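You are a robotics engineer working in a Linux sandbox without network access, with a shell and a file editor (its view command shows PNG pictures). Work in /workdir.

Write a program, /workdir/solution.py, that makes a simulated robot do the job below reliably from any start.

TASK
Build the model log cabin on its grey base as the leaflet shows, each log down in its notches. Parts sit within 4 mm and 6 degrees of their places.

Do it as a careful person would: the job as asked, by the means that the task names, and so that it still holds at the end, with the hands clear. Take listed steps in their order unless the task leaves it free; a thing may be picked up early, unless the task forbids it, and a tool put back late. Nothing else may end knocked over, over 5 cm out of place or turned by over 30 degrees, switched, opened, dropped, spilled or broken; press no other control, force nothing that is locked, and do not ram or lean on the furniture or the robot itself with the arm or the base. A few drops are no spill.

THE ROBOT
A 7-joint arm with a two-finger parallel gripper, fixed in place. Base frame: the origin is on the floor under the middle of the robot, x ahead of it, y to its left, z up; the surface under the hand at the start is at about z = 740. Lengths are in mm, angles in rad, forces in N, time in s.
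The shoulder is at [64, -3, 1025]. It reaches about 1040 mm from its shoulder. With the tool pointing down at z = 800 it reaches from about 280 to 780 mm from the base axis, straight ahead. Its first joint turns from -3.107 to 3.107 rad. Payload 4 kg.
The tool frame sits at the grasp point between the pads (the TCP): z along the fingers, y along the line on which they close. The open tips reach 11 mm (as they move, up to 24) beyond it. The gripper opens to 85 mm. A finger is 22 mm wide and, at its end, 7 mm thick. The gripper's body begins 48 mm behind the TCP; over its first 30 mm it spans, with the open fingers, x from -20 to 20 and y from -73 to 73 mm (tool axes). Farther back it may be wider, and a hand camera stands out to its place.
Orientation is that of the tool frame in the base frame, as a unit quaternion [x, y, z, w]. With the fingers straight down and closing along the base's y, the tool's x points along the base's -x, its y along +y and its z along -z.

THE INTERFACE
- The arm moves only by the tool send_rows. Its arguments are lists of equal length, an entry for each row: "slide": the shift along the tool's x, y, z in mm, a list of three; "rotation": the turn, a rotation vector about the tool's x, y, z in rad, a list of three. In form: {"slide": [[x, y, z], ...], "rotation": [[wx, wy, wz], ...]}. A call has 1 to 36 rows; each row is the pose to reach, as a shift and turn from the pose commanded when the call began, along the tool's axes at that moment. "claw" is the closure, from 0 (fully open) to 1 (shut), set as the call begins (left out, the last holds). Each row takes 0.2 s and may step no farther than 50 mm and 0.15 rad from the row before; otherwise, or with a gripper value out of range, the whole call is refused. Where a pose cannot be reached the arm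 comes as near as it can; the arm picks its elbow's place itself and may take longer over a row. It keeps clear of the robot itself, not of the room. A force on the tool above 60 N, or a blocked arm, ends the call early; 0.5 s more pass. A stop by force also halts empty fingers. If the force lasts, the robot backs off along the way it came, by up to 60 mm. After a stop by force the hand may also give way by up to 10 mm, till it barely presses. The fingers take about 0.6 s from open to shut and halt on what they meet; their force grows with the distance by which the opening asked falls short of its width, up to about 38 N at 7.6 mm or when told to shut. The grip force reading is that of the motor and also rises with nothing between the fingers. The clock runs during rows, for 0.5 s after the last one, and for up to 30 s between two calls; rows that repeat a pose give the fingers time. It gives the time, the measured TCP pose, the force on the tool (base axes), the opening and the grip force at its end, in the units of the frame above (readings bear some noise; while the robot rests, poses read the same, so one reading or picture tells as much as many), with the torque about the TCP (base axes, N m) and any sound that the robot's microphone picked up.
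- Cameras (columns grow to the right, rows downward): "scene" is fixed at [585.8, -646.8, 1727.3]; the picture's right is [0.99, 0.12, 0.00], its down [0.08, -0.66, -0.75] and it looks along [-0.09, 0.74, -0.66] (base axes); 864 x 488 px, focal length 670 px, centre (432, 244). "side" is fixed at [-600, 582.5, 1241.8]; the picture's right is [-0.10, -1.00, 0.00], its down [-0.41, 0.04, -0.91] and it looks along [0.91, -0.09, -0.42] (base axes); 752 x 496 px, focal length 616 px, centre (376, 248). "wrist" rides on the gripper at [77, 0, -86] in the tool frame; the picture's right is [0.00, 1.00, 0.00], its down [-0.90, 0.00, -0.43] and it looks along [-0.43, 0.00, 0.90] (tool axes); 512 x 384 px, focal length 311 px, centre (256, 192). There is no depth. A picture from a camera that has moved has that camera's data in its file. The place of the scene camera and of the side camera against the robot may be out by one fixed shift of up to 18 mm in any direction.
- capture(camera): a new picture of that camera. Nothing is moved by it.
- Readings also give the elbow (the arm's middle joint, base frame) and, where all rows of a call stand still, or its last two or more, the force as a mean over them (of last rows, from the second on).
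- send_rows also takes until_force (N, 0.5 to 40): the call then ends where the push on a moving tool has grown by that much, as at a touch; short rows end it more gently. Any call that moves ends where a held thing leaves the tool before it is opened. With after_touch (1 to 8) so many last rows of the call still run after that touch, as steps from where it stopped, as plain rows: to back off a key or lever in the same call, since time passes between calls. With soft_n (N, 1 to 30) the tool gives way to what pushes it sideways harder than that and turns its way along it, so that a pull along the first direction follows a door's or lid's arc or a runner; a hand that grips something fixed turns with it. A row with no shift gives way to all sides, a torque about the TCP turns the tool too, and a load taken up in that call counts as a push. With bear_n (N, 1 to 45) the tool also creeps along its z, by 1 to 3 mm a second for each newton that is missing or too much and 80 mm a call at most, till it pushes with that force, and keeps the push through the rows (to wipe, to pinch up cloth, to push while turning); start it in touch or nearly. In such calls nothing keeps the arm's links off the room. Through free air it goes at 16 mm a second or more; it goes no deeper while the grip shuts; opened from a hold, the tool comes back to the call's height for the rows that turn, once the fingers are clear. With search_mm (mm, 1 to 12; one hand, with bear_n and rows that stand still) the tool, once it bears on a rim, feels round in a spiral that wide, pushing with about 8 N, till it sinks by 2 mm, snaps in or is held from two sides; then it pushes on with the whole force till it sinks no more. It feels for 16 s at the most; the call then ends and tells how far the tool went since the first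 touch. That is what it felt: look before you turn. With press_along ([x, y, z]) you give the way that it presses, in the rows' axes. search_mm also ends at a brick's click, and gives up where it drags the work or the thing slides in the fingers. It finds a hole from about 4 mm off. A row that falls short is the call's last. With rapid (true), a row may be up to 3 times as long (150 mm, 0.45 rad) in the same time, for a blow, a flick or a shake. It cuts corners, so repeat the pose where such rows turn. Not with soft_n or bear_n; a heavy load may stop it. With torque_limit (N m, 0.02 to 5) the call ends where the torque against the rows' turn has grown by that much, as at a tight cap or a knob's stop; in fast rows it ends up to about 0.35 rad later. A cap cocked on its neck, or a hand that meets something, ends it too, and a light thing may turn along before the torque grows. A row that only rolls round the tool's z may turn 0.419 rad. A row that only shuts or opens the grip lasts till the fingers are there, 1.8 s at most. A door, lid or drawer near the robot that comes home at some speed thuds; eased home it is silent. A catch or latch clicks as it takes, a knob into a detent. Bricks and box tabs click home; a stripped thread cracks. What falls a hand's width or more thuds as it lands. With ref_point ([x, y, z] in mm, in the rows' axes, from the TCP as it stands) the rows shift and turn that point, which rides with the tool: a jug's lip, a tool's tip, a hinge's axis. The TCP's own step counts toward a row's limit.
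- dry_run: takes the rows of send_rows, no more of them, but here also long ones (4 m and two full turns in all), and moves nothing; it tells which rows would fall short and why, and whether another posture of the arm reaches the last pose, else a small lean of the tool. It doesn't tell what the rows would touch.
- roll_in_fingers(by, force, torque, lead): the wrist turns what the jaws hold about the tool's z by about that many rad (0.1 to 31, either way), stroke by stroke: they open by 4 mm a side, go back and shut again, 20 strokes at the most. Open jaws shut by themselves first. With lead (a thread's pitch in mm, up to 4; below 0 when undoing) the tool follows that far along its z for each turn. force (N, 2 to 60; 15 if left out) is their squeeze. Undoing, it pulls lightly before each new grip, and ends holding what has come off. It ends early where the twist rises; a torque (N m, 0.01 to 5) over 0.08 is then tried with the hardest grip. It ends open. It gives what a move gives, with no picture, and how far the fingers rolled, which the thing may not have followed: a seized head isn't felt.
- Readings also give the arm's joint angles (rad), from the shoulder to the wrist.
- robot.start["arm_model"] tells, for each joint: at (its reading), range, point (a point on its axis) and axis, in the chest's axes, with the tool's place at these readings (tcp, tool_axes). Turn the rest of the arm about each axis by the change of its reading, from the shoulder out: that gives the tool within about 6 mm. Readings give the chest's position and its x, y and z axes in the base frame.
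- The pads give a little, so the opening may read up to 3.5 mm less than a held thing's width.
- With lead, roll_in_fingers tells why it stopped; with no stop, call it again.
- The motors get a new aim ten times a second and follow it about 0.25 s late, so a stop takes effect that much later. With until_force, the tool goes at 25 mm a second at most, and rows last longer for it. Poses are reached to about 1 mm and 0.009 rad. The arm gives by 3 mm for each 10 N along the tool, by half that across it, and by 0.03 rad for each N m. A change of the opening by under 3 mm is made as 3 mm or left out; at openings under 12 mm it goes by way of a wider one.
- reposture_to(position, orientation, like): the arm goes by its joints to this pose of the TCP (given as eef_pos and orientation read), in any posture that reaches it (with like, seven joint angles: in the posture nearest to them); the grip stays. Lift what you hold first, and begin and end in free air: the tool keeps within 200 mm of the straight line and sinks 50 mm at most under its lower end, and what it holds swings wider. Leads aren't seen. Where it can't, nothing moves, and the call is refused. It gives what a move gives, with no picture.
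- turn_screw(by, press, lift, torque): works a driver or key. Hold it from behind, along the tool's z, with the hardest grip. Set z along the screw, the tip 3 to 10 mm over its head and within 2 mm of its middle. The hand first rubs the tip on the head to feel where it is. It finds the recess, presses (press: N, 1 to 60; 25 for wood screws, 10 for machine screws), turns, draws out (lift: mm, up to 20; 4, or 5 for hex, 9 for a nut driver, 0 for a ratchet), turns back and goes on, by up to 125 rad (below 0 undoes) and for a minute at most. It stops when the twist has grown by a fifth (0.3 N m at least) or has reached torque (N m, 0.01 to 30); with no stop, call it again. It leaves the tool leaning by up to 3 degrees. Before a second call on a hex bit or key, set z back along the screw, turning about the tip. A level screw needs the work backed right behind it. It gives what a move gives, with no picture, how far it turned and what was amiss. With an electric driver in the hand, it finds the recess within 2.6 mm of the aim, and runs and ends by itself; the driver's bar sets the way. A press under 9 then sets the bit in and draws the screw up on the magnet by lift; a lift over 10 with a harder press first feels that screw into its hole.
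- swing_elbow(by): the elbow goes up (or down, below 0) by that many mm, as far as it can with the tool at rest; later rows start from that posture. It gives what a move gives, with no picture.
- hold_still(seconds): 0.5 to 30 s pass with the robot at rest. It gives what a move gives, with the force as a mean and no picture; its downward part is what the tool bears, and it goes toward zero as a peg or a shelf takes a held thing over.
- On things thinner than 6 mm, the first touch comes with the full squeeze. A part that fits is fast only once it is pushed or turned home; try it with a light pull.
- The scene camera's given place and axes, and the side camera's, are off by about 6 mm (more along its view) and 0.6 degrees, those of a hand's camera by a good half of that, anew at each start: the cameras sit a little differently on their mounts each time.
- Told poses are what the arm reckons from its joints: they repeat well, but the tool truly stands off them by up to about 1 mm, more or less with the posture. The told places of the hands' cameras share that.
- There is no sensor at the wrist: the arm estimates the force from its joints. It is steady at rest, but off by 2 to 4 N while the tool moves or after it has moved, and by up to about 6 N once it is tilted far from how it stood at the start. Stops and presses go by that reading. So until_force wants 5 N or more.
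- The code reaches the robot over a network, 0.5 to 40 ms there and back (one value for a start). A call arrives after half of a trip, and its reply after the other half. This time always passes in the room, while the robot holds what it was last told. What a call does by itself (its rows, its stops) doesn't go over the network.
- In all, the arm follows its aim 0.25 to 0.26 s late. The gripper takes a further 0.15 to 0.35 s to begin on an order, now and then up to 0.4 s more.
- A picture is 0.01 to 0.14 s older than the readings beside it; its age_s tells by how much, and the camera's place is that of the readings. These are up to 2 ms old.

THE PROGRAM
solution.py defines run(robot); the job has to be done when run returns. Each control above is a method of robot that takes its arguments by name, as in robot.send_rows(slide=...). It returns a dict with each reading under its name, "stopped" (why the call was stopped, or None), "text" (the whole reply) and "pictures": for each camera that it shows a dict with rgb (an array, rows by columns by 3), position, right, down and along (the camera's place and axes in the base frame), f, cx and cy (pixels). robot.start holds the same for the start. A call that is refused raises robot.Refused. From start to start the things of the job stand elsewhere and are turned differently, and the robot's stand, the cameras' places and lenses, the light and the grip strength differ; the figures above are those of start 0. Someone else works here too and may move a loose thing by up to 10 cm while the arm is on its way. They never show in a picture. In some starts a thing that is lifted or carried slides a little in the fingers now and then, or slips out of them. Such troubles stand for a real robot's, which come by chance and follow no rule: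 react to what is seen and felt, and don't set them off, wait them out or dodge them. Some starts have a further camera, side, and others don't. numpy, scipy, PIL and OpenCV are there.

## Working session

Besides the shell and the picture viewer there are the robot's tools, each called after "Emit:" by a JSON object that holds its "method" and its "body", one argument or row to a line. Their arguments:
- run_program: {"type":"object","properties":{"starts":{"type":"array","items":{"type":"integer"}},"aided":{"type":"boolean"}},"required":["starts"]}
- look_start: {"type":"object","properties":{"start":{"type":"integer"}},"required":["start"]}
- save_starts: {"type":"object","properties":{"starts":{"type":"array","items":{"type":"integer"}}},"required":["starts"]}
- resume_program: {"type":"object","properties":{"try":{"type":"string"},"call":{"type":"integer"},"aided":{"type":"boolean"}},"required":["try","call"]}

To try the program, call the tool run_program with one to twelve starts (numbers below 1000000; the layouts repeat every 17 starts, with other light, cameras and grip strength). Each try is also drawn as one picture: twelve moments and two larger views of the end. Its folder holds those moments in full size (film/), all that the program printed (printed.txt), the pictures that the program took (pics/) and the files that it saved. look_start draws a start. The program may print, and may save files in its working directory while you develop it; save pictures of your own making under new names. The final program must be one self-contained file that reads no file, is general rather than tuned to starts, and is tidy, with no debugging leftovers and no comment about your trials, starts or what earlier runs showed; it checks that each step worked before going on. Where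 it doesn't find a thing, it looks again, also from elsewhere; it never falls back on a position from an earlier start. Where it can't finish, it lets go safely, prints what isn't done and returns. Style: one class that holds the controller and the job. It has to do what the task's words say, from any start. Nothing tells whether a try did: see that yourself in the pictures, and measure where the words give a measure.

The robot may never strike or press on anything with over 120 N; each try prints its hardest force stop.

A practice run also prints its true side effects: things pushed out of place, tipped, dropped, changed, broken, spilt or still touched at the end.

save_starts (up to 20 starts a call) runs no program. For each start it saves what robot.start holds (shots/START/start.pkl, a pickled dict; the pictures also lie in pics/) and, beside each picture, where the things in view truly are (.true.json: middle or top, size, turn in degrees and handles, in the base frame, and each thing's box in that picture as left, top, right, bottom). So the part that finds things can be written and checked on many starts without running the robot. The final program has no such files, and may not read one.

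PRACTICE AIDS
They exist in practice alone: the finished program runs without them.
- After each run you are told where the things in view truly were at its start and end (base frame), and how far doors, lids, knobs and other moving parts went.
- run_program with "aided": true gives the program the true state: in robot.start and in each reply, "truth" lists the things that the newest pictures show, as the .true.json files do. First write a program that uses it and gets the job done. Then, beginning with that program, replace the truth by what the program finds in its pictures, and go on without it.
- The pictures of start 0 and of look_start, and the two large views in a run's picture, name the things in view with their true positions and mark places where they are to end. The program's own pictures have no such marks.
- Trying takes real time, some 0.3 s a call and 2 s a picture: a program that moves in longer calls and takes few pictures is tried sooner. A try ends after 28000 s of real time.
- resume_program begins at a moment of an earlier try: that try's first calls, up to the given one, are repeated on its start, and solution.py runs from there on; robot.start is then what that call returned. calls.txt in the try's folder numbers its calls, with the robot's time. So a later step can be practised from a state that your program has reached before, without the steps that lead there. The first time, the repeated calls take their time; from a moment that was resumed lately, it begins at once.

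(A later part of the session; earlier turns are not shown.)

```bash
cd /workdir && cat src/a_geo.py src/b_parts.py
```

```text
"""Builds the model log cabin on its base, step by step as the leaflet shows.

Every part is a union of convex pieces. The wrist camera finds a part by its colour in plan views
of the table and then fits its edges. The same models serve to choose grasps that keep clear.
Lengths are in mm and angles in rad.
"""
import itertools
from contextlib import suppress
from functools import lru_cache
from types import SimpleNamespace as Record

import cv2
import numpy as np
from scipy.ndimage import minimum_filter1d
from scipy.optimize import least_squares
from scipy.spatial import ConvexHull, cKDTree
from scipy.spatial.transform import Rotation

PI = np.pi
TABLE = 740.0


# ---------------------------------------------------------------- geometry

def pose(position=(0, 0, 0), turn=(0, 0, 0)):
    """A 4 x 4 pose from a position and a rotation vector."""
    T = np.eye(4)
    T[:3, :3] = cv2.Rodrigues(np.array(turn, float))[0]
    T[:3, 3] = position
    return T


def flat(x, y, z, yaw=0.0):
    """A level pose."""
    return pose((x, y, z), (0, 0, yaw))


def turned(x=0.0, y=0.0, z=0.0):
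    return pose(turn=(x, y, z))


def apply(T, points):
    return np.asarray(points) @ T[:3, :3].T + T[:3, 3]


def inv(T):
    return np.linalg.inv(T)


def norm(v, axis=-1):
    return np.linalg.norm(v, axis=axis)


def twist(T):
    """Position and rotation vector of a pose."""
    return np.r_[T[:3, 3], Rotation.from_matrix(T[:3, :3]).as_rotvec()]


def untwist(change):
    return pose(change[:3], change[3:])


def apart(A, B):
    """Distance and angle between two poses."""
    change = twist(inv(A) @ B)
    return norm(change[:3]), norm(change[3:])


def yaw_of(T):
    return np.arctan2(T[1, 0], T[0, 0])


def heading(angle):
    return np.array([np.cos(angle), np.sin(angle), 0])


def ramp(x, low, high):
    return np.clip((x - low) / (high - low), 0, 1)


def wrap(angle, period=2 * PI):
    return (angle + period / 2) % period - period / 2


def box(*ranges):
    """All points with these coordinates."""
    return np.array(list(itertools.product(*ranges)), float)


def bar(xs, section):
    """A prism along x with the given (y, z) section."""
    return np.array([(x, y, z) for x in xs for y, z in section], float)


def solid(pieces, step=4.0):
    """A union of convex pieces: their planes, and points along the union's edges."""
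    planes, edges = [], []
    for corners in pieces:
        faces = ConvexHull(corners).equations
        faces = faces[np.unique(faces.round(3) + 0.0, axis=0, return_index=True)[1]]
        planes.append(faces)
        on = np.abs(corners @ faces[:, :3].T + faces[:, 3]) < 1e-2
        for i, j in itertools.combinations(range(len(corners)), 2):
            length = norm(corners[j] - corners[i])
            if (on[i] & on[j]).sum() >= 2 and length > 2.5:
                n = max(2, round(length / step))
                along = (corners[j] - corners[i]) / length
                edges += [np.r_[corners[i] + along * length * (k + 0.5) / n, along] for k in range(n)]
    most = max(map(len, planes))
    shape = Record(pieces=pieces, corners=np.vstack(pieces),
                   planes=np.array([np.resize(p, (most, 4)) for p in planes]).swapaxes(0, 1))
    shape.radius = norm(shape.corners).max()
    edges = np.array(edges)
    edges = edges[np.unique(edges[:, :3].round(1), axis=0, return_index=True)[1]]
    points, along = edges[:, :3], edges[:, 3:]

    # An edge between two pieces that lie flush is none; of the others, keep the faces on both sides.
    u = np.cross(along, (0.31, 0.57, 0.76))
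    u /= norm(u)[:, None]
    turn = np.linspace(0, 2 * PI, 72, endpoint=False)[:, None]
    ring = u[:, None] * np.cos(turn) + np.cross(along, u)[:, None] * np.sin(turn)
    inside = depth(shape, points[:, None] + 0.2 * ring) > -1e-6
    count = inside.sum(1)
    real = (np.abs(count - 36) > 3) & (count < 70) & (count > 0)
    rows = np.arange(len(points))
    sides = np.stack([ring[rows, (inside & ~np.roll(inside, k, 1)).argmax(1)] for k in (1, -1)], 1)
    reach = np.arange(0.5, 6.1, 0.5)
    level = depth(shape, points[:, None, None] + sides[:, :, None] * reach[:, None])
    width = 0.5 + 0.5 * np.cumprod(np.abs(level) < 0.1 + 0.09 * reach, axis=2).sum(2)
    shape.points, shape.along, shape.sides = points[real], along[real], (sides * width[..., None])[real]
    shape.wire = np.vstack([shape.points, np.unique(shape.corners, axis=0), [piece.mean(0) for piece in pieces]])
    return shape


def depth(shape, points):
    """How deep the points lie in a solid; below zero outside."""
    heights = shape.planes[..., :3] @ points.reshape(-1, 3).T + shape.planes[..., 3:]
    return -heights.max(0).min(0).reshape(points.shape[:-1])


def hidden(shape, eye, points, slack=0.4):
    """Which of the points a solid hides from the eye (all in the solid's frame)."""
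    start = (shape.planes[..., :3] @ eye + shape.planes[..., 3] + slack * 0.2)[..., None]
    rate = shape.planes[..., :3] @ (points - eye).T
    rate[np.abs(rate) < 1e-9] = 1e-9
    t = -start / rate
    enter = np.where(rate < 0, t, 0).max(0)
    leave = np.where(rate > 0, t, 9).min(0)
    return ((enter < leave) & (enter < 1 - slack / norm(points - eye))).any(0)


def gap(shape, T, things, most=20.0):
    """The least distance from a solid at T to the things, up to `most`; below zero where they overlap."""
    for thing in things:
        A = inv(thing.T) @ T
        if norm(A[:3, 3]) < shape.radius + thing.shape.radius + most:
            for body, points in ((thing.shape, apply(A, shape.wire)), (shape, apply(inv(A), thing.shape.wire))):
                near = ((points > body.corners.min(0) - most) & (points < body.corners.max(0) + most)).all(1)
                if near.any():
                    most = min(most, -depth(body, points[near]).max())
                if most < -3:
                    return most
    return most


# ---------------------------------------------------------------- the kit

BROWN, GREEN, GREY, COOL, ODD, PALE, WARM, ANY = range(8)


def chamfered(y, z, cut):
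    """A rectangular section with its corners cut off."""
    return [(s * a, t * b) for a, b in ((y, z - cut), (y - cut, z)) for s in (1, -1) for t in (1, -1)]


def log_pieces(start, end, notches, half=False):
    """The pieces of a log along x, notched from above and below."""
    xs = [start] + [x + s * 12.5 for x in notches for s in (-1, 1)] + [end]
    sections = [chamfered(11, 11, 4.8), list(itertools.product((-11, 11), (-5.5, 5.5)))]
    if half:
        sections = [[p for p in section if p[1] > 0] + [(11, 0), (-11, 0)] for section in sections]
    return [bar(xs[i:i + 2], sections[i % 2]) for i in range(len(xs) - 1)]


def base_pieces():
    """The plate with its doorstep, three sills and the two rails that take the door."""
    pieces = [box((-111.7, 111.7), (-99.7, 87.7), (0, 13.8)), box((-26, 26), (-92, -68), (13.8, 19))]
    for y, sill in ((48, (-96, 96, (-70, 70))), (-48, (-96, -23.5, (-70,))), (-48, (23.5, 96, (70,)))):
        pieces += [piece + (0, y, 14) for piece in log_pieces(*sill, half=True)]
    return pieces + [box((-22, 22), (-48 + s * 7, -48 + s * 15), (13.8, 22.7)) for s in (1, -1)]


def gable_pieces():
    """A cross log under a triangle with a slot for the beam."""
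    outline = (74, 11), (74, 11.7), (7.2, 11), (7.2, 50.6)
    slopes = [np.array([(s * x, y, z) for x, z in outline for y in (-6, 6)]) for s in (1, -1)]
    return log_pieces(-74, 74, (-48, 48)) + slopes + [box((-7.2, 7.2), (-6, 6), (11, 36.5))]


def roof_pieces():
    """Two slopes and a ridge, with the chimney's seat and peg in its gap."""
    slopes = [bar((-104, 104), [(0, 49), (0, 54), (s * 85.5, 0), (s * 85.5, 4.6)]) for s in (1, -1)]
    ridge = [box((s * 12.5, s * 104), (-7, 7), (50, 68)) for s in (1, -1)]
    return slopes + ridge + [box((-12.2, 12.2), (-12.2, 12.2), (49, 55.7)), box((-3, 3), (-3, 3), (55, 67))]


def door_pieces():
    return [np.vstack([box((-22, 22), (-6, 6), (-25.7, 25.7)), box((-20.7, 20.7), (-4.7, 4.7), (-27, 27))])]


def leaflet_pieces():
    return [bar((-208.5, 208.5), [(0, 0), (3, 0), (139, 269), (142, 269)]), box((-208.5, 208.5), (3, 190), (0, 2))]


def both_ways(*values):
    return sorted({s * value for value in values for s in (1, -1)}, key=abs)


def rest(width, xs, at, low, turn=turned(), cost=0.0, roll=0.0, sway=0.0, shallow=(0, 4)):
    """A way in which a part lies stably, `turn` away from upright, and how it is held from above then.

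    It is `width` thick between the fingers, and held at one of `xs` and the height `at`, with the tips no lower
    than `low`. Closing fingers right it by up to `roll`; let go, it rights itself by up to `sway`.
    """
    return Record(width=width, xs=xs, at=at, low=low, turn=turn, cost=cost, roll=roll, sway=sway, shallow=shallow)


def kind_of(pieces, count, colour, least, alike=(turned(),), rests=(), paint=ANY, twins=(turned(),),
            lead=0, slack=0.08, sure=0.32, vague=0):
    """A kind of part. From the score `least` it counts as seen, and from `sure` as seen in its place.

    Its pieces account for the colours `paint`. The turns `alike` leave it the same, the turns `twins` nearly so.
    It meets its seat `lead` above its place, and may be let go there rolled by `slack`. Colour alone leaves its
    heading open by `vague`.
    """
    return Record(pieces=pieces, count=count, colour=colour, least=least, alike=np.array(alike), rests=rests, sure=sure,
                  paint=np.resize(paint, len(pieces)), twins=np.array(twins), lead=lead, slack=slack, vague=vague)


def kind_of_log(half, notches, count, xs):
    """A kind of log, which may lie on any of its eight sides."""
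    rests = [rest(22, xs, 0, -8.5, roll=0.42, sway=0.4), rest(22, xs, 0, -8.5, turned(PI / 2), 8, shallow=(0, 4, 10))]
    rests += [rest(24, xs, 0, -4, turned(s * PI / 4), 4, shallow=(0, 3)) for s in (1, -1)]
    alike, ends = (OVER, HALF_TURN[:1]) if len(notches) == 2 else (OVER[::2], HALF_TURN)
    return kind_of(log_pieces(-half, half, notches), count, BROWN, 0.24, alike, rests, BROWN,
                   [way.turn @ end for way in rests for end in ends], 5.5, 0.16)


HALF_TURN = [turned(), turned(z=PI)]
OVER = [A @ B for B in (turned(), turned(PI)) for A in HALF_TURN]
KINDS = {
    'base': kind_of(base_pieces(), 1, GREY, 0.06, paint=[GREY] * 2 + [BROWN] * 11 + [ANY] * 2),
    'leaflet': kind_of(leaflet_pieces(), 1, COOL, 0.04),
    'roof': kind_of(roof_pieces(), 1, GREEN, 0.18, HALF_TURN,
                    [rest(14, both_ways(26, 36), 63, 53, roll=0.42, sway=0.08)], [GREEN] * 2 + [ANY] * 4, lead=8),
    'gable': kind_of(gable_pieces(), 2, BROWN, 0.24, HALF_TURN,
                     [rest(12, both_ways(0, 14), 29, 16, roll=0.42, sway=0.08),
                      rest(61, (0,), 0, -4.5, pose((0, 19.5, 0), (PI / 2, 0, 0)), 8, shallow=(0, 2))], BROWN, lead=5.5),
    'long log': kind_of_log(96, (-70, 70), 4, both_ways(0, 20, 40)),
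    'cross log': kind_of_log(74, (-48, 48), 6, both_ways(0, 11, 22)),
    'short log': kind_of_log(36.5, (10.5,), 4, (-14, -9)),
    'beam': kind_of([bar((-96, 96), chamfered(6, 6, 1.7))], 1, PALE, 0.125,
                    [A @ turned(k * PI / 2) for k in range(4) for A in HALF_TURN],
                    [rest(12, both_ways(0, 20, 40), 1, -3.7, roll=0.42, sway=0.4)], lead=13, sure=0.19),
    'door': kind_of(door_pieces(), 1, COOL, 0.12, OVER,
                    [rest(12, (0,), 15, 2, roll=0.42), rest(12, both_ways(12), 10, -3, turned(y=PI / 2), 8),
                     rest(44, both_ways(12), 0, -4.5, turned(z=PI / 2) @ turned(PI / 2), 8, shallow=(0,))],
                    lead=9, vague=0.3),
    'chimney': kind_of([box((-10.9, 10.9), (-10.9, 10.9), (-20, 20))], 1, ODD, 0.18,
                       [turned(z=k * PI / 2) @ A for A in OVER[::2] for k in range(4)],
                       [rest(22, (0,), 11, 0, roll=0.42, sway=0.16),
                        rest(22, both_ways(8), 0, -8.5, turned(y=PI / 2), 8)],
                       lead=12.5, slack=0, sure=0.4, vague=0.52),
}


def leaflet_slots():
    """The places on the base, whose door side is -y, in the order of the leaflet's steps."""
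    def across(kind, z):
        return [(kind, flat(x, 0, z, PI / 2)) for x in (-70, 70)]

    def walls(z):
        return [('short log', flat(-59.5, -48, z, PI)), ('short log', flat(59.5, -48, z)), ('long log', flat(0, 48, z))]

    steps = [[('door', flat(0, -48, 41))], across('cross log', 25), walls(36), across('cross log', 47), walls(58),
             across('cross log', 69), [('long log', flat(0, y, 80)) for y in (-48, 48)], across('gable', 91),
             [('beam', flat(0, 0, 134))], [('roof', flat(0, 0, 97.6))], [('chimney', flat(0, 0, 173.3))]]
    return [Record(kind=kind, place=place, step=n, part=None, meant=place, tries=0)
            for n, step in enumerate(steps, 1) for kind, place in step]


@lru_cache(maxsize=None)
def shape_of(kind):
    return solid(KINDS[kind].pieces, 12.0 if kind == 'leaflet' else 4.0)


@lru_cache(maxsize=None)
def cloud_of(kind):
    """Points that fill a part."""
    shape = shape_of(kind)
    grid = box(*(np.linspace(low, high, int((high - low) / 3) + 2)
                 for low, high in zip(shape.corners.min(0), shape.corners.max(0))))
    return grid[depth(shape, grid) > -0.3]


def thing(kind, T, twins=(turned(),)):
    """A part at a pose. `place` is its pose on the base once it is built in; `votes` weigh its `twins`."""
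    return Record(kind=kind, shape=shape_of(kind), T=T, place=None, twins=np.array(twins), votes=np.zeros(len(twins)),
                  doubtful=False)


def resting(kind, T, level):
    """The pose T, raised or lowered till the part touches the level."""
    return flat(0, 0, level - apply(T, shape_of(kind).corners)[:, 2].min()) @ T


def play(kind, length):
    """A twist in a part's frame by which its corners move about so far."""
    size = np.ptp(shape_of(kind).corners, axis=0) / 2
    return np.r_[[length] * 3, np.minimum(0.06 * length, length / norm(size * (1 - np.eye(3))))]


# ---------------------------------------------------------------- the hand

UPPER_ARM, FOREARM, HAND, SPAN = 420.8, 314.4, 309.5, 728.0
OPENINGS = (0, 8.8, 12.4, 17.2, 21.2, 25.2, 29.2, 34.4, 42.4, 51.2, 68.4, 85.2)
CLAWS = (1, 0.9, 0.85, 0.8, 0.75, 0.7, 0.65, 0.6, 0.5, 0.4, 0.2, 0)
TILTS = both_ways(0, 0.1, 0.2, 0.32, 0.45, 0.6, 0.8)
DOWN = turned(PI)
MOUNT = pose((76.8, 0, -86.1), (0, -0.4448, 0)) @ turned(z=PI / 2)


def finger_tip(opening):
    """How far the finger tips reach beyond the TCP."""
    return np.sqrt(57.5 ** 2 - (opening / 2 - 5.5) ** 2) - 34


@lru_cache(maxsize=None)
def hand_shape(opening, grow=0.0):
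    """The fingers, their links and the gripper's body; unless grown, also the camera and the wrist."""
    tip, pieces = finger_tip(opening), []
    for s in (1, -1):
        def level(x, out, z):
            return box((-x - grow, x + grow), (s * (opening / 2 - grow), s * (opening / 2 + out + grow)), (z,))
        pieces += [np.vstack([level(11, 7, tip + grow), level(11, 7, tip - 38)]),
                   np.vstack([level(7, 11, tip - 6.5), level(7, 13.5, tip - 12), level(9, 31, tip - 47)]),
                   np.vstack([level(19.5, 14, tip - 39), box((-19.5, 19.5), (s * 8, s * 22), (-75,))]),
                   np.vstack([level(14, 31, tip - 46), box((-14, 14), (s * 10, s * 70), (-70,))])]
    pieces += [box((-20, 20), (-25, 25), (-48, -70)), box((-20, 20), (-70, 70), (-70, -100))]
    if not grow:
        pieces += [box((-60, 97), (-45, 45), (-84, -170)), box((-45, 45), (-45, 45), (-170, -330))]
    return solid(pieces, 8.0)


def lowest(shape, T):
    """The height of a solid's lowest point, for one pose or many."""
    return (T[..., 2, :3] @ shape.corners.T).min(-1) + T[..., 2, 3]


def too_flat(T):
    """Infinite for tool poses that lean too far to work near a table."""
    return np.where(T[..., 2, 2] < -0.65, 0, np.inf)


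@lru_cache(maxsize=None)
def table_poses(kind):
    """The poses in which a part may be let go on a table at height 0, and what speaks against each."""
    found = [(resting(kind, turned(roll) @ way.turn @ A, 0), way.cost + 4 * abs(roll))
             for way in KINDS[kind].rests for roll in both_ways(*np.arange(0, way.sway + 0.01, 0.08))
             for A in KINDS[kind].alike]
    return [np.array(column) for column in zip(*found)]


def lay_down(kind, held, width):
    """The best pose in which a grip can leave a part on a table at height 0, and what speaks against it."""
    poses, costs = table_poses(kind)
    lifts = np.maximum(-1.5 - lowest(hand_shape(width + 5), poses @ held), 0)
    costs = costs + 0.7 * lifts + too_flat(poses @ held)
    return flat(0, 0, lifts[costs.argmin()]) @ poses[costs.argmin()], costs.min()


@lru_cache(maxsize=None)
def grips(kind):
    """Ways to hold a part: the tool's pose in its frame while taking it and once held, and their costs."""
    found = []
    for way in KINDS[kind].rests:
        tips = box((-9.5, 9.5), (-way.width / 2 - 11, way.width / 2 + 11), (0,))
        pitches, rolls = np.linspace(-0.8, 0.8, 17), both_ways(*np.arange(0, way.roll + 0.01, 0.06))
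        for x, pitch, roll, flip, shallow in itertools.product(way.xs, pitches, rolls, (0, PI), way.shallow):
            centre = pose((x, 0, way.at))
            take = centre @ turned(roll) @ turned(y=pitch) @ turned(z=flip) @ DOWN
            beyond = (way.low + shallow - 2 * abs(roll) - apply(take, tips)[:, 2].min()) / take[2, 2]
            if beyond > (-6 if way.cost else -0.5):
                take = take @ pose((0, 0, beyond - finger_tip(way.width)))
                held = inv(way.turn) @ centre @ turned(-roll) @ inv(centre) @ take
                cost = 1.5 * abs(pitch) + 8 * abs(roll) + 0.1 * shallow + abs(abs(x) - abs(way.xs[0])) / 40
                found.append((inv(way.turn) @ take, held, way.width, cost, lay_down(kind, held, way.width)[1]))
    return Record(**dict(zip(('take', 'held', 'width', 'cost', 'aside'), map(np.array, zip(*found)))))
```

```bash
cd /workdir && cat src/d_motion.py src/f_plan.py src/z_run.py
```

```text
# ---------------------------------------------------------------- the job

class CabinBuilder:
    """Moves the arm, keeps track of the parts and builds the cabin."""

    def __init__(self, robot):
        self.robot, self.reading = robot, robot.start
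        joints = np.array(robot.start['arm_model']['point'])
        self.shoulder = np.array(robot.start['chest position']) + (*joints[0, :2], joints[1, 2])
        self.lens, self.bias = np.eye(4), np.zeros(3)
        self.tint, self.outline, self.bearings, self.level = None, None, None, TABLE
        self.things, self.lost, self.phantoms, self.unseen, self.slots = [], [], [], 0, leaflet_slots()
        self.base, self.held, self.sought, self.shaken = None, None, None, False
        picture = robot.start['pictures']['wrist']
        self.mount = pose((0, 0, (inv(told_pose(picture)) @ self.tool() @ MOUNT)[2, 3]))
        self.take_in(picture)
        self.aim, self.adrift = self.tool(), False

    # ------------------------------------------------------------ moving

    def tool(self):
        return pose(self.reading['eef_pos'] + self.bias, Rotation.from_quat(self.reading['orientation']).as_rotvec())

    def send(self, poses, opening=None, touching=False, **options):
        """Runs through the poses, keeping track of the commanded one. Returns why the arm stopped early, or None."""
        if opening is not None:
            options['claw'] = float(np.interp(opening, OPENINGS, CLAWS))
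        for first in range(0, len(poses), 36):
            rows = poses[first:first + 36]
            steps = np.array([twist(inv(self.aim) @ T) for T in rows])
            self.reading = self.robot.send_rows(slide=steps[:, :3].tolist(), rotation=steps[:, 3:].tolist(), **options)
            if self.reading['stopped']:
                self.aim, self.adrift = self.tool(), True
                return self.reading['stopped']
            self.aim = rows[-1]
            if not touching:
                miss = twist(inv(self.aim) @ self.tool())
                self.adrift = self.adrift or norm(miss[:3]) > 3 or norm(miss[3:]) > 0.04
                self.aim, self.adrift = self.aim @ untwist(miss * (1 if self.adrift else 0.15)), False
                if norm(miss[:3]) > 15 or norm(miss[3:]) > 0.15:
                    return 'out of reach'
        return None

    def feel(self, corners, step, force=8):
        """Goes slowly through the corners till the tool meets something."""
        return self.send(self.path(corners, step), touching=True, until_force=force)

    def fingers(self, opening):
        self.send([self.aim] * 2, opening, touching=True)

    def rise(self, height):
        return self.send(self.path([flat(0, 0, height) @ self.aim], 20))

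    def polar(self, T):
        """Radius, bearing and height of a tool pose, with its turn and its lean against that bearing."""
        x, y = T[:2, 3] - self.shoulder[:2]
        local = turned(z=-np.arctan2(y, x))[:3, :3] @ T[:3, :3]
        lean = np.cross((0, 0, -1), local[:, 2])
        lean *= np.arctan2(norm(lean), -local[2, 2]) / max(norm(lean), 1e-9)
        return np.r_[np.hypot(x, y), np.arctan2(y, x), T[2, 3], yaw_of(turned(*-lean)[:3, :3] @ local), lean[:2]]

    def cartesian(self, polar):
        radius, bearing, height, turn, *lean = polar
        return flat(*self.shoulder[:2], height, bearing) @ pose((radius, 0, 0), (*lean, 0)) @ turned(z=turn) @ DOWN

    def bearing(self, point):
        return np.arctan2(*(point[:2] - self.shoulder[:2])[::-1])

    def on_table(self, radius, bearing):
        return np.r_[self.shoulder[:2], self.level] + radius * heading(bearing)

    def posture(self, T):
        """How the arm takes tool poses with its elbow up: the wrist's distance and angles, and the elbow's place."""
        wrist = T[..., :3, 3] - HAND * T[..., :3, 2] - self.shoulder
        span = norm(wrist)[..., None]
        out = wrist / span
        up = (0, 0, 1) - out * out[..., 2:]
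        cosine = np.clip((span ** 2 + FOREARM ** 2 - UPPER_ARM ** 2) / (2 * span * FOREARM), -1, 1)
        forearm = out * cosine - up / norm(up)[..., None] * np.sqrt(1 - cosine ** 2)
        x, y, z = np.moveaxis((forearm[..., None] * T[..., :3, :3]).sum(-2), -1, 0)
        elbow = wrist - FOREARM * forearm
        return Record(span=span[..., 0], bend=np.arccos(np.clip(z, -1, 1)), roll=np.abs(np.arctan2(y, x)),
                      backward=(np.cross(forearm, np.cross(up, out)) * T[..., :3, 2]).sum(-1),
                      ahead=(elbow * out)[..., :2].sum(-1) / norm(out[..., :2]),
                      height=elbow[..., 2] + self.shoulder[2])

    def strain(self, T):
        """What tool poses cost the arm; infinite where it can't take them."""
        arm = self.posture(T)
        cost = (0.1 * arm.roll + ramp(arm.roll, 2.2, 2.7) + 0.5 * ramp(arm.span, SPAN - 20, SPAN)
                + ramp(-arm.bend, -0.5, -0.25) + ramp(arm.backward, -0.1, 0.2))
        fine = (arm.span < SPAN) & (arm.span > 300) & (arm.bend > 0.25) & (arm.bend < 1.95)
        return np.where(fine & (arm.roll < 2.7) & (arm.ahead > 60), cost, np.inf)

    def contorted(self):
        """Whether the arm is bent over backward at the shoulder or the wrist, turned over or wound up."""
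        joints = self.reading['joint angles']
        return (min(joints[1], joints[5]) < 0 or max(abs(joints[2]), abs(joints[4]) - 2) > 1.3
                or abs(self.polar(self.aim)[3] - joints[6]) > PI + abs(joints[4]) / 2)

    def straighten(self):
        """Takes the open hand up high, and a contorted arm into its plain posture."""
        self.send(self.path([flat(0, 0, max(0, TABLE + 320 - self.aim[2, 3])) @ self.aim]), 85)
        bearing = self.polar(self.aim)[1]
        for radius, height in itertools.product((420, 480, 360), (330, 400)):
            if self.contorted():
                T = self.cartesian((radius, bearing, TABLE + height, 0, 0, 0))
                with suppress(self.robot.Refused):
                    self.reading = self.robot.reposture_to(
                        position=T[:3, 3].tolist(), orientation=Rotation.from_matrix(T[:3, :3]).as_quat().tolist(),
                        like=[bearing, 0.3, 0, 1.5, 0, 1.4, 0])
                    self.aim, self.adrift = self.tool(), False

    def raise_elbow(self):
        """Takes back the elbow's drift to the side."""
        sunk = self.posture(self.aim).height - self.reading['elbow'][2]
        if sunk > 20:
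            self.reading = self.robot.swing_elbow(by=float(sunk))

    def within_reach(self, T):
        """The tool pose, moved toward or away from the shoulder if it lies too far or too near."""
        wrist = T[:3, 3] - HAND * T[:3, 2] - self.shoulder
        limits = np.sqrt(np.maximum(np.square((290, SPAN + 2)) - wrist[2] ** 2, 0))
        return flat(*(wrist[:2] * (np.clip(1, *limits / norm(wrist[:2])) - 1)), 0) @ T

    def path(self, corners, step=40.0, pause=True):
        """Rows from the present aim through the corners, on arcs round the robot."""
        rows = [self.aim]
        for corner in corners:
            start = self.polar(rows[-1])
            change = self.polar(corner) - start
            length = norm(change[:3] * (1, start[0] + max(change[0], 0), 1))
            angle = abs(change[1] + change[3]) + norm(change[4:]) + 0.6 * abs(change[1])
            shares = np.linspace(0, 1, int(max(length / step, angle / 0.13)) + 2)[1:]
            rows += [self.within_reach(self.cartesian(start + change * share)) for share in shares]
            rows += rows[-1:] * pause
        return rows[1:]

    def others(self, *parts):
        """All known things but these and the one in the hand."""
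        parts += (self.held.part,) if self.held else ()
        return [x for x in self.things if all(x is not part for part in parts)]

    def bodies(self, T, opening=0):
        """The hand at a tool pose and what it holds, as solids with their poses."""
        hand = [(hand_shape(round(max(opening, self.reading['opening']))), T)]
        return hand + [(self.held.part.shape, T @ self.held.seat)] if self.held else hand

    def height(self, T):
        """How far the hand and what it holds are above the table."""
        return min(lowest(*body) for body in self.bodies(T)) - self.level

    def clearance(self, T, most, opening=0):
        """The least distance of the hand and what it holds from all things; the leaflet gets a wider berth."""
        things = self.others()
        sheet = [x for x in things if x.kind == 'leaflet']
        for body in self.bodies(T, opening):
            most = min(gap(*body, things, most), gap(*body, sheet, most + 12) - 12)
        return most

    def lowered(self, rows):
        """The rows, each as low as the things below allow."""
        drops = np.zeros(len(rows))
        for i, T in enumerate(rows):
            while self.height(T) - drops[i] >= 45 and self.clearance(flat(0, 0, -drops[i] - 10) @ T, 18) >= 17:
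                drops[i] += 10
        return [flat(0, 0, -drop) @ T for drop, T in zip(minimum_filter1d(drops, 3), rows)]

    def travel(self, end, opening=None):
        """Goes to a pose over and round all known things; a part is carried low. Returns why it stopped, or None."""
        if not self.held:
            self.raise_elbow()
            if self.contorted():
                self.straighten()
        most, best = -np.inf, None
        ways = itertools.product((35, 50, 65, 85, 110, 140, 180, 230), (0, 70, 140, 220))
        least = 0 if self.held and not self.unseen else 75
        if self.shaken:
            least = max(x.T[2, 3] for x in self.cabin()) - self.level + 75
        for height, inward in sorted(ways, key=lambda way: way[0] + way[1] / 5):
            corners = [flat(0, 0, max(0, max(height, least) - self.height(T))) @ T for T in (self.aim, end)]
            if inward:
                limit = max(max(self.polar(T)[0] for T in corners) - inward, 400)
                corners[1:1] = [self.cartesian(np.minimum(self.polar(T), (limit, *[np.inf] * 5))) for T in corners]
            rows = self.path(corners, 25, False)[len(self.path(corners[:1], 25, False)) - 1:]
            room = 18.0
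            for T in rows[1:]:
                room = min(self.clearance(T, room, opening or 0), self.height(T))
                if room < min(most, 15):
                    break
            if room > most + 1:
                most, best = room, (corners, rows)
            if room >= 15:
                break
        corners, rows = best
        if not self.held:
            if opening and self.clearance(self.aim, 5, opening) < 5:
                self.send(self.path(corners[:1]))
            return self.send(self.path(corners + [end]), opening)
        rows = rows if least else self.lowered(rows)
        return self.send(self.path([rows[0], *rows, rows[-1], end, end], 30, False))

    # ------------------------------------------------------------ planning

    def room(self, tool, width, things):
        """How widely the fingers may open round a part at a tool pose, and what tight quarters cost there."""
        for spare in (10, 7, 5):
            hand = hand_shape(width + spare)
            free = lowest(hand, tool) - self.level + 2.5
            free = 8.0 if free > 3 else free
            for back in (0, 25, 50):
                free = gap(hand, tool @ pose((0, 0, -back)), things, free) if free > -1.5 else free
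            if free > 1.5:
                break
        return width + spare, 0.15 * (10 - spare) + np.interp(free, (-1.5, 0.5, 1.5, 4), (8, 3, 0.8, 0), left=np.inf)

    def ways_down(self, kind, goal):
        """The poses in which a part may be let go at a goal, with their costs."""
        sort = KINDS[kind]
        rolls = both_ways(*np.arange(0, sort.slack + 0.01, 0.04))
        return (np.array([flat(0, 0, 11 * abs(roll)) @ goal @ turned(roll) @ A for roll in rolls for A in sort.alike]),
                np.repeat(10 * np.abs(rolls), len(sort.alike)))

    def way_costs(self, kind, ways, held):
        """What each way down (columns) costs the arm with each grip (rows)."""
        tools = ways[0] @ held[:, None]
        above = flat(0, 0, KINDS[kind].lead + 4) @ tools
        wrists = tools[..., 2, 3] - HAND * tools[..., 2, 2] - self.level
        flatness = np.where((wrists > 105) & (tools[..., 2, 2] < 0.1), 3 * ramp(tools[..., 2, 2], -0.65, -0.3), np.inf)
        return ways[1] + np.maximum(self.strain(tools), self.strain(above)) + flatness

    def set_down(self, part, held, width, goal):
        """The best way to let a part go at a goal with a given grip, or None."""
        ways, best, limit = self.ways_down(part.kind, goal), None, np.inf
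        costs = self.way_costs(part.kind, ways, held[None])[0]
        for i in np.argsort(costs):
            if not costs[i] < limit:
                break
            cost = costs[i] + self.room(ways[0][i] @ held, width, self.others(part))[1]
            if cost < limit:
                best, limit = Record(cost=cost, against=inv(goal) @ ways[0][i]), cost
        return best

    def choose_grip(self, parts, goal, limit=np.inf):
        """The best grip that takes one of the parts and sets it down at a goal, or else on the table; or None."""
        best = None
        for part in parts:
            table, alike = grips(part.kind), KINDS[part.kind].alike
            tools = part.T @ alike[:, None] @ table.take
            first = table.cost + self.strain(tools) + too_flat(tools)
            if goal is None:
                total = first + table.aside
            else:
                total = first + self.way_costs(part.kind, self.ways_down(part.kind, goal), table.held).min(1)
            for turn, i in zip(*np.unravel_index(np.argsort(total, axis=None)[:1000], total.shape)):
                if not total[turn, i] < limit - 0.1:
                    break
                width = int(table.width[i])
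                opening, cost = self.room(tools[turn, i], width, self.others(part))
                if total[turn, i] + cost < limit:
                    down = (Record(cost=table.aside[i]) if goal is None
                            else self.set_down(part, table.held[i], width, goal))
                    if down and first[turn, i] + cost + down.cost < limit:
                        limit = first[turn, i] + cost + down.cost
                        best = Record(part=part, cost=limit, width=width, opening=opening,
                                      take=alike[turn] @ table.take[i], held=alike[turn] @ table.held[i])
            limit -= 0.4 * bool(best and best.part is part)
        return best

    def free_spots(self):
        """Yields where near the hand the held part may be left: as upright as may be, clear and in easy reach."""
        part, held, others = self.held.part, inv(self.held.seat), self.others()
        lying = lay_down(part.kind, held, self.held.width)[0]
        rim = np.linspace(self.outline, np.roll(self.outline, 1, 0), 60).reshape(-1, 2)
        taken = cKDTree(np.vstack([rim] + [apply(x.T, x.shape.wire)[:, :2] for x in others]))
        spots = [self.on_table(radius, bearing) for radius in range(420, 681, 26)
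                 for bearing in np.arange(self.bearings[0] - 0.2, self.bearings[1] + 0.2, 0.05)]
        poses = np.array([flat(*spot, yaw) @ lying for spot in spots if self.inside(spot) > 40
                          for yaw in np.arange(0, 2 * PI, PI / 6)])
        points = part.shape.wire[::1 + len(part.shape.wire) // 30]
        clear = taken.query(points @ poses[:, :2, :3].swapaxes(1, 2) + poses[:, None, :2, 3])[0].min(1)
        costs = (self.strain(poses @ held) + 5 * ramp(-clear, -50, -10) + norm(poses[:, :2, 3] - self.aim[:2, 3]) / 300
                 + np.abs(norm(poses[:, :2, 3] - self.shoulder[:2]) - 540) / 200)
        for T in poses[np.argsort(costs)[:min(500, np.isfinite(costs).sum())]]:
            opening, tight = self.room(T @ held, self.held.width, others)
            if gap(part.shape, T, others) > 10 and np.isfinite(tight) and self.clearance(T @ held, 8) > 7:
                yield T, opening

    def free_spot(self, slot):
        """A pose and an opening to leave the held part with; if it is next, so that it can go on from there."""
        part, spots = self.held.part, list(itertools.islice(self.free_spots(), 0, 120, 5))
        if not spots:
            raise RuntimeError(f'there is no free spot for the {part.kind}')
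        onward = (spot for spot in spots if part.kind == slot.kind
                  and self.choose_move([thing(part.kind, spot[0])], slot)[1])
        return next(onward, spots[0])

    def stroke(self, part, angle, length):
        """How the finger tips can slide a part along a heading: the tool's poses and the opening, or None."""
        way, bearing, corners = heading(angle), self.bearing(part.T[:3, 3]), apply(part.T, part.shape.corners)
        opening = int(np.clip(np.ptp(corners @ heading(angle + PI / 2)) - 40, 0, 30))
        hand, others = hand_shape(opening), self.others(part)
        heights = sorted({max(corners[:, 2].max() - bite, self.level + 3) for bite in (99, 13, 4)})
        for height, lean, flip in itertools.product(heights, (0, 0.3, 0.45, 0.6, 0.7, 0.78, 0.85), (0, PI)):
            tools = [flat(*(part.T[:3, 3] + way * stretch), bearing) @ turned(y=min(stretch / 450 - lean, 0))
                     @ turned(z=angle - bearing + flip) @ DOWN for stretch in np.linspace(0, length, 9)]
            tools = np.array([flat(0, 0, height - lowest(hand, T)) @ T for T in tools])
            while gap(hand, tools[0], [part]) < 2 or (tools[0, :3, 3] - part.T[:3, 3]) @ way > -15:
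                tools = flat(*(-2 * way)) @ tools
            if (np.isfinite(self.strain(np.array([flat(0, 0, 20) @ tools[0], *tools]))).all()
                    and all(gap(hand, T, others) > 2 for T in tools)):
                return list(tools), opening
        return None

    def plan_shove(self, part):
        """The stroke that slides a part to where it is grasped best, or None."""
        others, start, best, limit = self.others(part), part.T, None, 14
        tight = min(gap(part.shape, start, others), 4) - 1
        angles = [self.bearing(start[:3, 3]) + PI + off for off in both_ways(0, 0.3, 0.6)]
        angles += [yaw_of(start) + k * PI / 2 for k in range(4)]
        for length, angle in itertools.product((60, 90, 120, 170), angles):
            track = [flat(*(heading(angle) * s)) @ start for s in range(0, length + 1, 10)]
            if (min(map(self.inside, apply(track[-1], part.shape.corners))) > 5
                    and all(gap(part.shape, T, others) > tight for T in track)):
                part.T = track[-1]
                grip, part.T = self.choose_grip([part], None, limit - length / 70), start
                stroke = grip and self.stroke(part, angle, length)
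                if stroke:
                    best, limit = stroke, grip.cost + length / 70
        return best


def run(robot):
    CabinBuilder(robot).build()
```

```bash
cd /workdir && cat src/e_look.py
```

```text
    # ------------------------------------------------------------ looking

    def take_in(self, picture):
        """The view for a wrist picture, whose finely told place also refines the tool's."""
        view = make_view(picture, self.reading['opening'], self.mount, self.lens)
        self.bias = view.hand.T[:3, 3] - self.reading['eef_pos']
        if self.tint is not None:
            view.colours = colours(view, self.tint)
        return view

    def look(self):
        return self.take_in(self.robot.capture(camera='wrist')['pictures']['wrist'])

    def viewpoint(self, target, distance, turn=0.0, tilt=0.0, aside=0.0):
        """The tool pose from which the camera sees the target in its middle; with no tilts, from straight above."""
        return (flat(*target, self.bearing(target) + turn) @ turned(aside, tilt) @ pose((0, 0, distance))
                @ DOWN @ turned(z=PI / 2) @ inv(MOUNT))

    def look_from(self, ways):
        """A list with the view from the first of the tool poses that the arm can take with room to spare."""
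        for T in ways:
            if np.isfinite(self.strain(T)) and self.clearance(T, 30, 85) > 25:
                return [] if self.travel(T, 85) else [self.look()]
        return []

    def look_round(self, target, distance=280):
        """Views of a spot from four sides."""
        views = []
        for tilt, aside in ((0.35, 0), (0, 0.38), (-0.35, 0), (0, -0.38)):
            views += self.look_from(self.viewpoint(target, distance + more, 0, tilt + lean, aside)
                                    for lean in TILTS for more in (0, 70))
        return views

    def work_bearings(self):
        """Between which bearings the scene camera shows brown things at the table's height."""
        picture = self.robot.capture(camera='scene')['pictures']['scene']
        tones = np.log(np.asarray(picture['rgb'], np.float32) + 10)
        brown = (tones[..., 0] - tones[..., 1] > 0.3) & (tones[..., 1] - tones[..., 2] > 0.3)
        row, column = np.nonzero(cv2.erode(brown.astype(np.uint8), np.ones((2, 2))))
        rays = picture['along'] + (np.outer(column - picture['cx'], picture['right'])
                                   + np.outer(row - picture['cy'], picture['down'])) / picture['f']
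        spots = picture['position'] + rays * (TABLE + 15 - picture['position'][2]) / rays[:, 2:] - self.shoulder
        spots = spots[(norm(spots[:, :2]) > 280) & (norm(spots[:, :2]) < 950)]
        if len(spots) < 200:
            return self.polar(self.aim)[1] + np.array([-1.3, 1.3])
        return np.percentile(np.arctan2(spots[:, 1], spots[:, 0]), (1, 99))

    def survey(self, margin=0.0, radii=(490, 730)):
        """Views from above, on arcs over the table."""
        low, high = self.bearings + (-margin, margin)
        bearings = np.linspace(low, high, int((high - low) / 0.3) + 2)
        if self.polar(self.aim)[1] > bearings.mean():
            bearings = bearings[::-1]
        self.straighten()
        views = []
        for radius in radii:
            for bearing in bearings:
                ways = [self.viewpoint(self.on_table(radius, bearing), 430, 0, tilt) for tilt in TILTS]
                self.raise_elbow()
                self.send(self.path([min(ways, key=lambda T: np.isinf(self.strain(T)))]))
                views.append(self.look())
            bearings = bearings[::-1]
        return views

    def find_table(self, views):
        """Takes the table's tint and outline from the views."""
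        self.tint = table_tint(views)
        for view in views:
            view.colours = colours(view, self.tint)
        plan = make_plan(views, [], self.level)
        bare = cv2.blur((plan_view(plan, WARM, 0) > 0.2) * 1.0, (15, 15)) > 0.6
        _, labels, stats, _ = cv2.connectedComponentsWithStats(bare.astype(np.uint8))
        if len(stats) < 2:
            raise RuntimeError('no table is to be seen')
        cells = np.argwhere(labels == 1 + stats[1:, cv2.CC_STAT_AREA].argmax())[:, ::-1]
        self.outline = cv2.convexHull((plan.corner + cells * plan.step).astype(np.float32))[:, 0]

    def inside(self, point):
        """How far a point lies within the table's edge."""
        return cv2.pointPolygonTest(self.outline, (float(point[0]), float(point[1])), True)

    def missing(self, kind):
        return KINDS[kind].count - sum(x.kind == kind for x in self.things)

    def off_leaflet(self, kind, T):
        """Whether what looks like a part is surely no bit of the leaflet."""
        sheet = [x for x in self.things if x.kind == 'leaflet' and KINDS[kind].colour == COOL]
        return gap(shape_of(kind), T, sheet, 30) >= 30

    def plausible(self, part):
        """Whether a find is clear of all known things, and is not one that came to nothing before."""
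        again = part.doubtful and any(x.kind == part.kind and apart(x.T, part.T)[0] < 15 for x in self.phantoms)
        return gap(part.shape, part.T, self.others()) > -3 and self.off_leaflet(part.kind, part.T) and not again

    def guesses(self, views, kind, fallen):
        """Yields rough poses at which the views may show a missing part."""
        sort, plan = KINDS[kind], make_plan(views, self.others(), self.level)
        turns = [way.turn for way in sort.rests if way.cost != 4] if fallen and len(sort.twins) == 1 else [turned()]
        for turn in turns:
            poses = (T for T in candidates(kind, turn, plan, self.outline, fallen) if self.off_leaflet(kind, T))
            yield from itertools.islice(poses, 2 * self.missing(kind) + 8)
            if fallen and self.sought and self.sought.kind == kind and self.by_cabin(self.sought):
                yield from traces(self.sought, turn, plan, self.others())

    def finds(self, views, kind, fallen):
        """Fits a missing part at each guess, and scores it by edges and colours; from 1 on it counts as seen."""
        sort, others, found = KINDS[kind], self.others(), []
        fallen = fallen and bool(sort.rests)
        twins = sort.twins if fallen else sort.twins[sort.twins[:, 2, 2] > 0.9]
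        spread = play(kind, 4) * (1 if fallen else (1.5, 1.5, 0.12, 0, 0, 1.5))
        for T in self.guesses(views, kind, fallen):
            near = sorted(views, key=lambda view: norm(view.eye[:2, 3] - T[:2, 3]))[:6]
            for twin, yaw in itertools.product(twins if fallen else twins[:1], both_ways(0, sort.vague)):
                start = thing(kind, flat(*T[:3, 3], yaw) @ flat(*-T[:3, 3]) @ T @ twin)
                if fallen and kind == 'roof':
                    onto_colour(near, start)
                for rounds in (1, 2):
                    part = thing(kind, start.T, twins)
                    fit(near, [part], others, spread * rounds / 2, rounds=rounds)
                    log = thing('cross log', part.T)
                    if kind != 'gable' or evidence(near, [part], others) > evidence(near, [log], others):
                        sharp = agreement(near, part, others)[0]
                        score = sharp * contrast(near, part, others) / sort.least
                        found.append(Record(part=part, score=score, rank=score * sharp))
        self.note('tried', kind, *[round(x.score, 1) for x in sorted(found, key=lambda find: -find.rank)[:16:2]])
        return found

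    def accept(self, views, finds, least):
        """Adds the best finds to the known things, as long as their kinds are missing."""
        for find in sorted(finds, key=lambda find: -find.rank):
            find.part.doubtful = find.score < 1.5
            if find.score > least and self.missing(find.part.kind) and self.plausible(find.part):
                self.things.append(find.part)
                self.tell_apart(views, find.part)
                self.note('found', find.part, find.score, find.part.T[:3, 3], find.part.T[2, :3])

    def detect(self, views, kinds, fallen=False):
        """Adds the missing parts that the views show, standing on the table or in any way they may have fallen.

        Where several kinds share a colour, the sure finds go first, and then the doubtful ones of all compete.
        """
        for _, group in itertools.groupby(kinds, key=lambda kind: KINDS[kind].colour):
            wanted = list(filter(self.missing, group))
            for kind in wanted if len(wanted) > 1 else ():
                self.accept(views, self.finds(views, kind, fallen), 1.5)
            self.accept(views, sum((self.finds(views, kind, fallen) for kind in filter(self.missing, wanted)), []), 1)

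    def seat_camera(self, views):
        """Looks at the base from several sides and works out how the camera really sits on the hand."""
        close = []
        for turn, distance in ((-1.9, 250), (-1.0, 300), (0, 230), (1.0, 260), (1.9, 290)):
            close += self.look_from(self.viewpoint(self.base.T[:3, 3], distance, turn * share, tilt)
                                    for share in (1, 0.8, 0.6) for tilt in (0.45, 0.3, 0.15, 0.6, 0))
        useful = close + sorted(views, key=lambda view: norm(view.eye[:2, 3] - self.base.T[:2, 3]))[:5]
        for _ in range(2):
            self.lens = calibrate(useful, self.base, self.lens)
            for view in views + close:
                set_lens(view, self.lens)
        self.level = self.base.T[2, 3]
        return close

    def take_stock(self):
        """Finds the table, the base and all parts, and calibrates the wrist camera."""
        self.bearings = self.work_bearings()
        views = []
        for margin, radii in ((0, (490, 730)), (0.5, (430, 600, 770))):
            views += self.survey(margin, radii)
            self.find_table(views)
            self.detect(views, ('base', 'leaflet', 'roof'))
            if not self.missing('base'):
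                break
        else:
            raise RuntimeError('the base is not to be found')
        self.base = next(x for x in self.things if x.kind == 'base')
        views += self.seat_camera(views)
        self.find_table(views)
        self.things, self.base.place = [self.base], np.eye(4)
        self.detect(views, KINDS)

    # ------------------------------------------------------------ keeping track

    def cabin(self):
        return [x for x in self.things if x.place is not None]

    def loose(self, kind=None):
        return [x for x in self.others() if x.place is None and x.kind != 'leaflet' and kind in (None, x.kind)]

    def built(self, step):
        return [slot for slot in self.slots if slot.step == step and slot.part]

    def next_slot(self):
        return next((slot for slot in self.slots if not slot.part), None)

    def by_cabin(self, part, reach=40):
        """Whether a part is that near the cabin, or would be if it fell."""
        poses = part.T, resting(part.kind, part.T, self.level)
        return any(gap(part.shape, T, self.cabin(), reach) < reach for T in poses)

    def forget(self, part):
        """Gives up a part's pose; it will be looked for round there."""
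        self.things = [x for x in self.things if x is not part]
        self.lost.append(part)
        if part.doubtful:
            self.phantoms.append(part)

    def tell_apart(self, views, part):
        """Keeps, of the poses that look nearly the same, the one that all views so far bear out best."""
        if len(part.twins) > 1:
            others, rivals = self.others(part), [thing(part.kind, part.T @ twin) for twin in part.twins]
            for rival in rivals:
                fit(views, [rival], others, play(part.kind, 1), rounds=0)
            part.votes += [evidence(views, [rival], others) for rival in rivals]
            best = part.votes.argmax()
            if apart(part.T, rivals[best].T)[1] > 0.4:
                part.T, part.twins = rivals[best].T, inv(part.twins[best]) @ part.twins

    def in_view(self, views, part, share=0.5):
        return agreement(views, part, self.others(part))[1] > share * len(part.shape.points)

    def confirm(self, views, part, strictness=0.9):
        """Refits a loose part; tells whether it is still there, or None if the views don't show enough of it."""
        others, before = self.others(part), part.T
        if not self.in_view(views, part, 0.3):
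            return None
        spread, results = np.array([2, 2, 0.5, 0.004, 0.004, 2.5 / part.shape.radius]), []
        for rounds in (1, 0):
            seen = thing(part.kind, before)
            fit(views, [seen], others, spread, flat(*before[:3, 3]), rounds)
            results.append((presence(views, seen, others), seen.T))
        part.T = max(results, key=lambda result: result[0])[1]
        self.tell_apart(views, part)
        if presence(views, part, others) < strictness * KINDS[part.kind].least:
            part.T = before
            return False
        return True

    def review(self, views, target=None):
        """Checks the loose parts against new views, the target most strictly, and forgets those that are gone."""
        for part in self.loose():
            there = self.confirm(views, part, 0.9 if part is target or len(views) > 1 else 0.55)
            if there and part is target and part.doubtful:
                there = bool(agreement(views, part, self.others(part))[0] > max(KINDS[part.kind].sure, 0.3))
                part.doubtful = not there
            if there is False:
                self.forget(part)

    def recall(self, views):
        """Adopts a missing part if the views show it in the next place on the cabin."""
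        slot = self.next_slot()
        if slot and self.missing(slot.kind):
            part = thing(slot.kind, self.goal(slot))
            if self.in_view(views, part):
                self.adopt(views, part, slot, 0 if contrast(views, part, self.others()) > 0.1 else 0.42)

    def search(self, views):
        """Looks in the views for what is missing, on the cabin and anywhere else."""
        self.review(views)
        self.recall(views)
        self.detect(views, KINDS, fallen=True)

    def find_missing(self):
        """Looks for parts that aren't where they were: first round their last places, then everywhere."""
        for _ in range(5):
            self.lost = [x for x in self.lost if self.missing(x.kind)]
            if self.lost:
                part = self.sought = self.lost.pop()
                height = max(x.T[2, 3] for x in self.cabin()) if self.by_cabin(part) else self.level
                self.search(self.look_round(np.r_[part.T[:2, 3], (height + self.level) / 2 + 10]))
        self.sought = None
        for margin, radii in ((0.15, (430, 600, 770)), (0.5, (400, 520, 680))):
            slot = self.next_slot()
            if slot and (sum(map(self.missing, KINDS)) > self.unseen or not self.loose(slot.kind)):
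                views = self.survey(margin, radii)
                self.things = self.others(*(x for x in self.loose() if x.doubtful and KINDS[x.kind].colour == BROWN))
                self.search(views)
        self.lost, self.unseen = [], sum(map(self.missing, KINDS))

    def see_held(self, view, roll=0.0):
        """Measures how the part sits in the fingers and takes it out of the view. Returns how well it fits there."""
        part, tool = self.held.part, view.hand.T
        part.T = tool @ self.held.taken
        refit([view], [part], self.others() + [view.hand], (0.8, 0.5, 0.3, 0.015, 0.004, 0.005),
              (1 + 5 * abs(tool[2, 0]), 0.6, 6, 0.04 + roll, 0.07, self.held.width / 1500),
              tool @ pose((0, 0, finger_tip(self.reading['opening']) - 8)))
        self.held.seat = inv(tool) @ part.T
        score = agreement([view], part, self.others() + [view.hand])[0]
        self.note(' held', score, twist(inv(self.held.taken) @ self.held.seat))
        if roll or apart(self.held.taken, self.held.seat)[0] > 4:
            self.held.taken = self.held.seat
        view.open = view.open * (cv2.dilate(silhouette(view, [part]), np.ones((7, 7))) == 0)
        return score

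    def move_cabin(self, T):
        """Takes the cabin to stand level at a pose, and returns that."""
        upright = flat(*T[:2, 3], self.level, yaw_of(T))
        for part in self.cabin():
            part.T = upright @ part.place
        return upright

    def see_cabin(self, views, step=0):
        """Measures where the cabin stands and where the parts of one step sit on it. False if it is seen gone."""
        cabin, others, upright = self.cabin(), self.others(), self.move_cabin(self.base.T)
        shown = sum(len(edges.pixel) for edges in all_edges(views, cabin, others))
        if shown > 150:
            refit(views, cabin, others, (0.7, 0.7, 0.5, 0.002, 0.002, 0.004), (2, 2, 0.6, 0.002, 0.002, 0.015), upright)
        self.note(' cabin', twist(inv(upright) @ self.base.T), evidence(views, cabin, others, 0) / (shown + 1e-9), shown)
        if shown > 150 and evidence(views, cabin, others, 0.27) < 0:
            self.move_cabin(upright)
            return False
        for part in (slot.part for slot in self.built(step)):
            fit(views, [part], others, play(part.kind, 0.4) * (1, 1, 0, 0, 0, 1), rounds=0)
            part.place = inv(self.base.T) @ part.T
        return True

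    def find_cabin(self, views):
        """Finds the cabin again after it has been pushed away."""
        cabin, start, found = self.cabin(), self.base.T, []
        for x, y in itertools.product(both_ways(0, 35, 70), repeat=2):
            upright = self.move_cabin(flat(x, y, 0) @ start)
            fit(views, cabin, self.others(), np.array([12, 12, 0, 0, 0, 0.12]), upright, rounds=2)
            found.append((evidence(views, cabin, self.others()), self.base.T))
        self.move_cabin(max(found, key=lambda pair: pair[0])[1])

    def goal(self, slot):
        """Where a part belongs: at its place, drawn a little toward the parts below where these sit off theirs."""
        below = self.built(slot.step - 1)
        if slot.kind == 'chimney':
            return self.base.T @ below[0].part.place @ inv(below[0].meant) @ slot.place
        wire, rows, offsets = apply(slot.place, shape_of(slot.kind).wire), [np.diag([0.1, 0.1, 10])], [np.zeros(3)]
        for lower in below:
            touch = wire[depth(lower.part.shape, apply(inv(lower.place), wire)) > -2.5]
            if len(touch):
                x, y = touch.mean(0)[:2] - slot.place[:2, 3]
                rows.append([(1, 0, -y), (0, 1, x)])
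                offsets.append((apply(lower.part.place @ inv(lower.meant), touch) - touch).mean(0)[:2])
        pull = 0.4 * np.linalg.lstsq(np.vstack(rows), np.concatenate(offsets), rcond=None)[0]
        x, y, yaw = np.clip(pull, (-1, -1, -0.012), (1, 1, 0.012))
        return self.base.T @ flat(x, y, 0) @ slot.place @ turned(z=yaw)

    def sits(self, views, part, slot, least=0):
        """Measures a part on the cabin, and tells whether it is down in a place."""
        others, goal = self.others(part), self.goal(slot)
        start = min((goal @ A for A in KINDS[part.kind].alike), key=lambda T: apart(T, part.T)[1])
        seen = thing(part.kind, start)
        refit(views, [seen], others, play(part.kind, 1), play(part.kind, 3), start)
        error = apply(seen.T, part.shape.corners) - apply(start, part.shape.corners)
        score = agreement(views, seen, others)[0]
        self.note('sits', part, score, twist(inv(start) @ seen.T), np.abs(error[:, 2]).max())
        if score < max(least, KINDS[part.kind].sure) or max(np.abs(error[:, 2]).max(), norm(error.mean(0))) > 2.8:
            return False
        seen.T = start
        fit(views, [seen], others, play(part.kind, 1.5) * (1, 1, 0, 0, 0, 1), flat(*start[:3, 3]))
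        part.T, part.place = seen.T, inv(self.base.T) @ seen.T
        slot.meant = slot.place @ inv(goal) @ start
        return apart(start, seen.T)[1] < 0.07

    def adopt(self, views, part, slot, least=0):
        """Makes a part that sits in a place part of the cabin. Tells whether it does."""
        self.see_cabin(views)
        if self.sits(views, part, slot, least):
            slot.part, self.things = part, self.others(part) + [part]
        else:
            part.place = None
        return slot.part is part

    def inspect(self):
        """Looks at the cabin from all round; uppermost parts that are seen to have left their places are given up."""
        for _ in range(3):
            views = self.look_round(np.r_[self.base.T[:2, 3], max(x.T[2, 3] for x in self.cabin())], 250)
            if self.see_cabin(views):
                break
            self.find_cabin(views)
        self.shaken = False
        self.recall(views)
        for slot in self.slots[::-1]:
            part = slot.part
            if part and gap(part.shape, flat(0, 0, 6) @ part.T, self.others(part)) > -2:
                if self.in_view(views, part) and not self.sits(views, part, slot):
                    slot.part, self.shaken = None, True
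                    self.forget(part)
```

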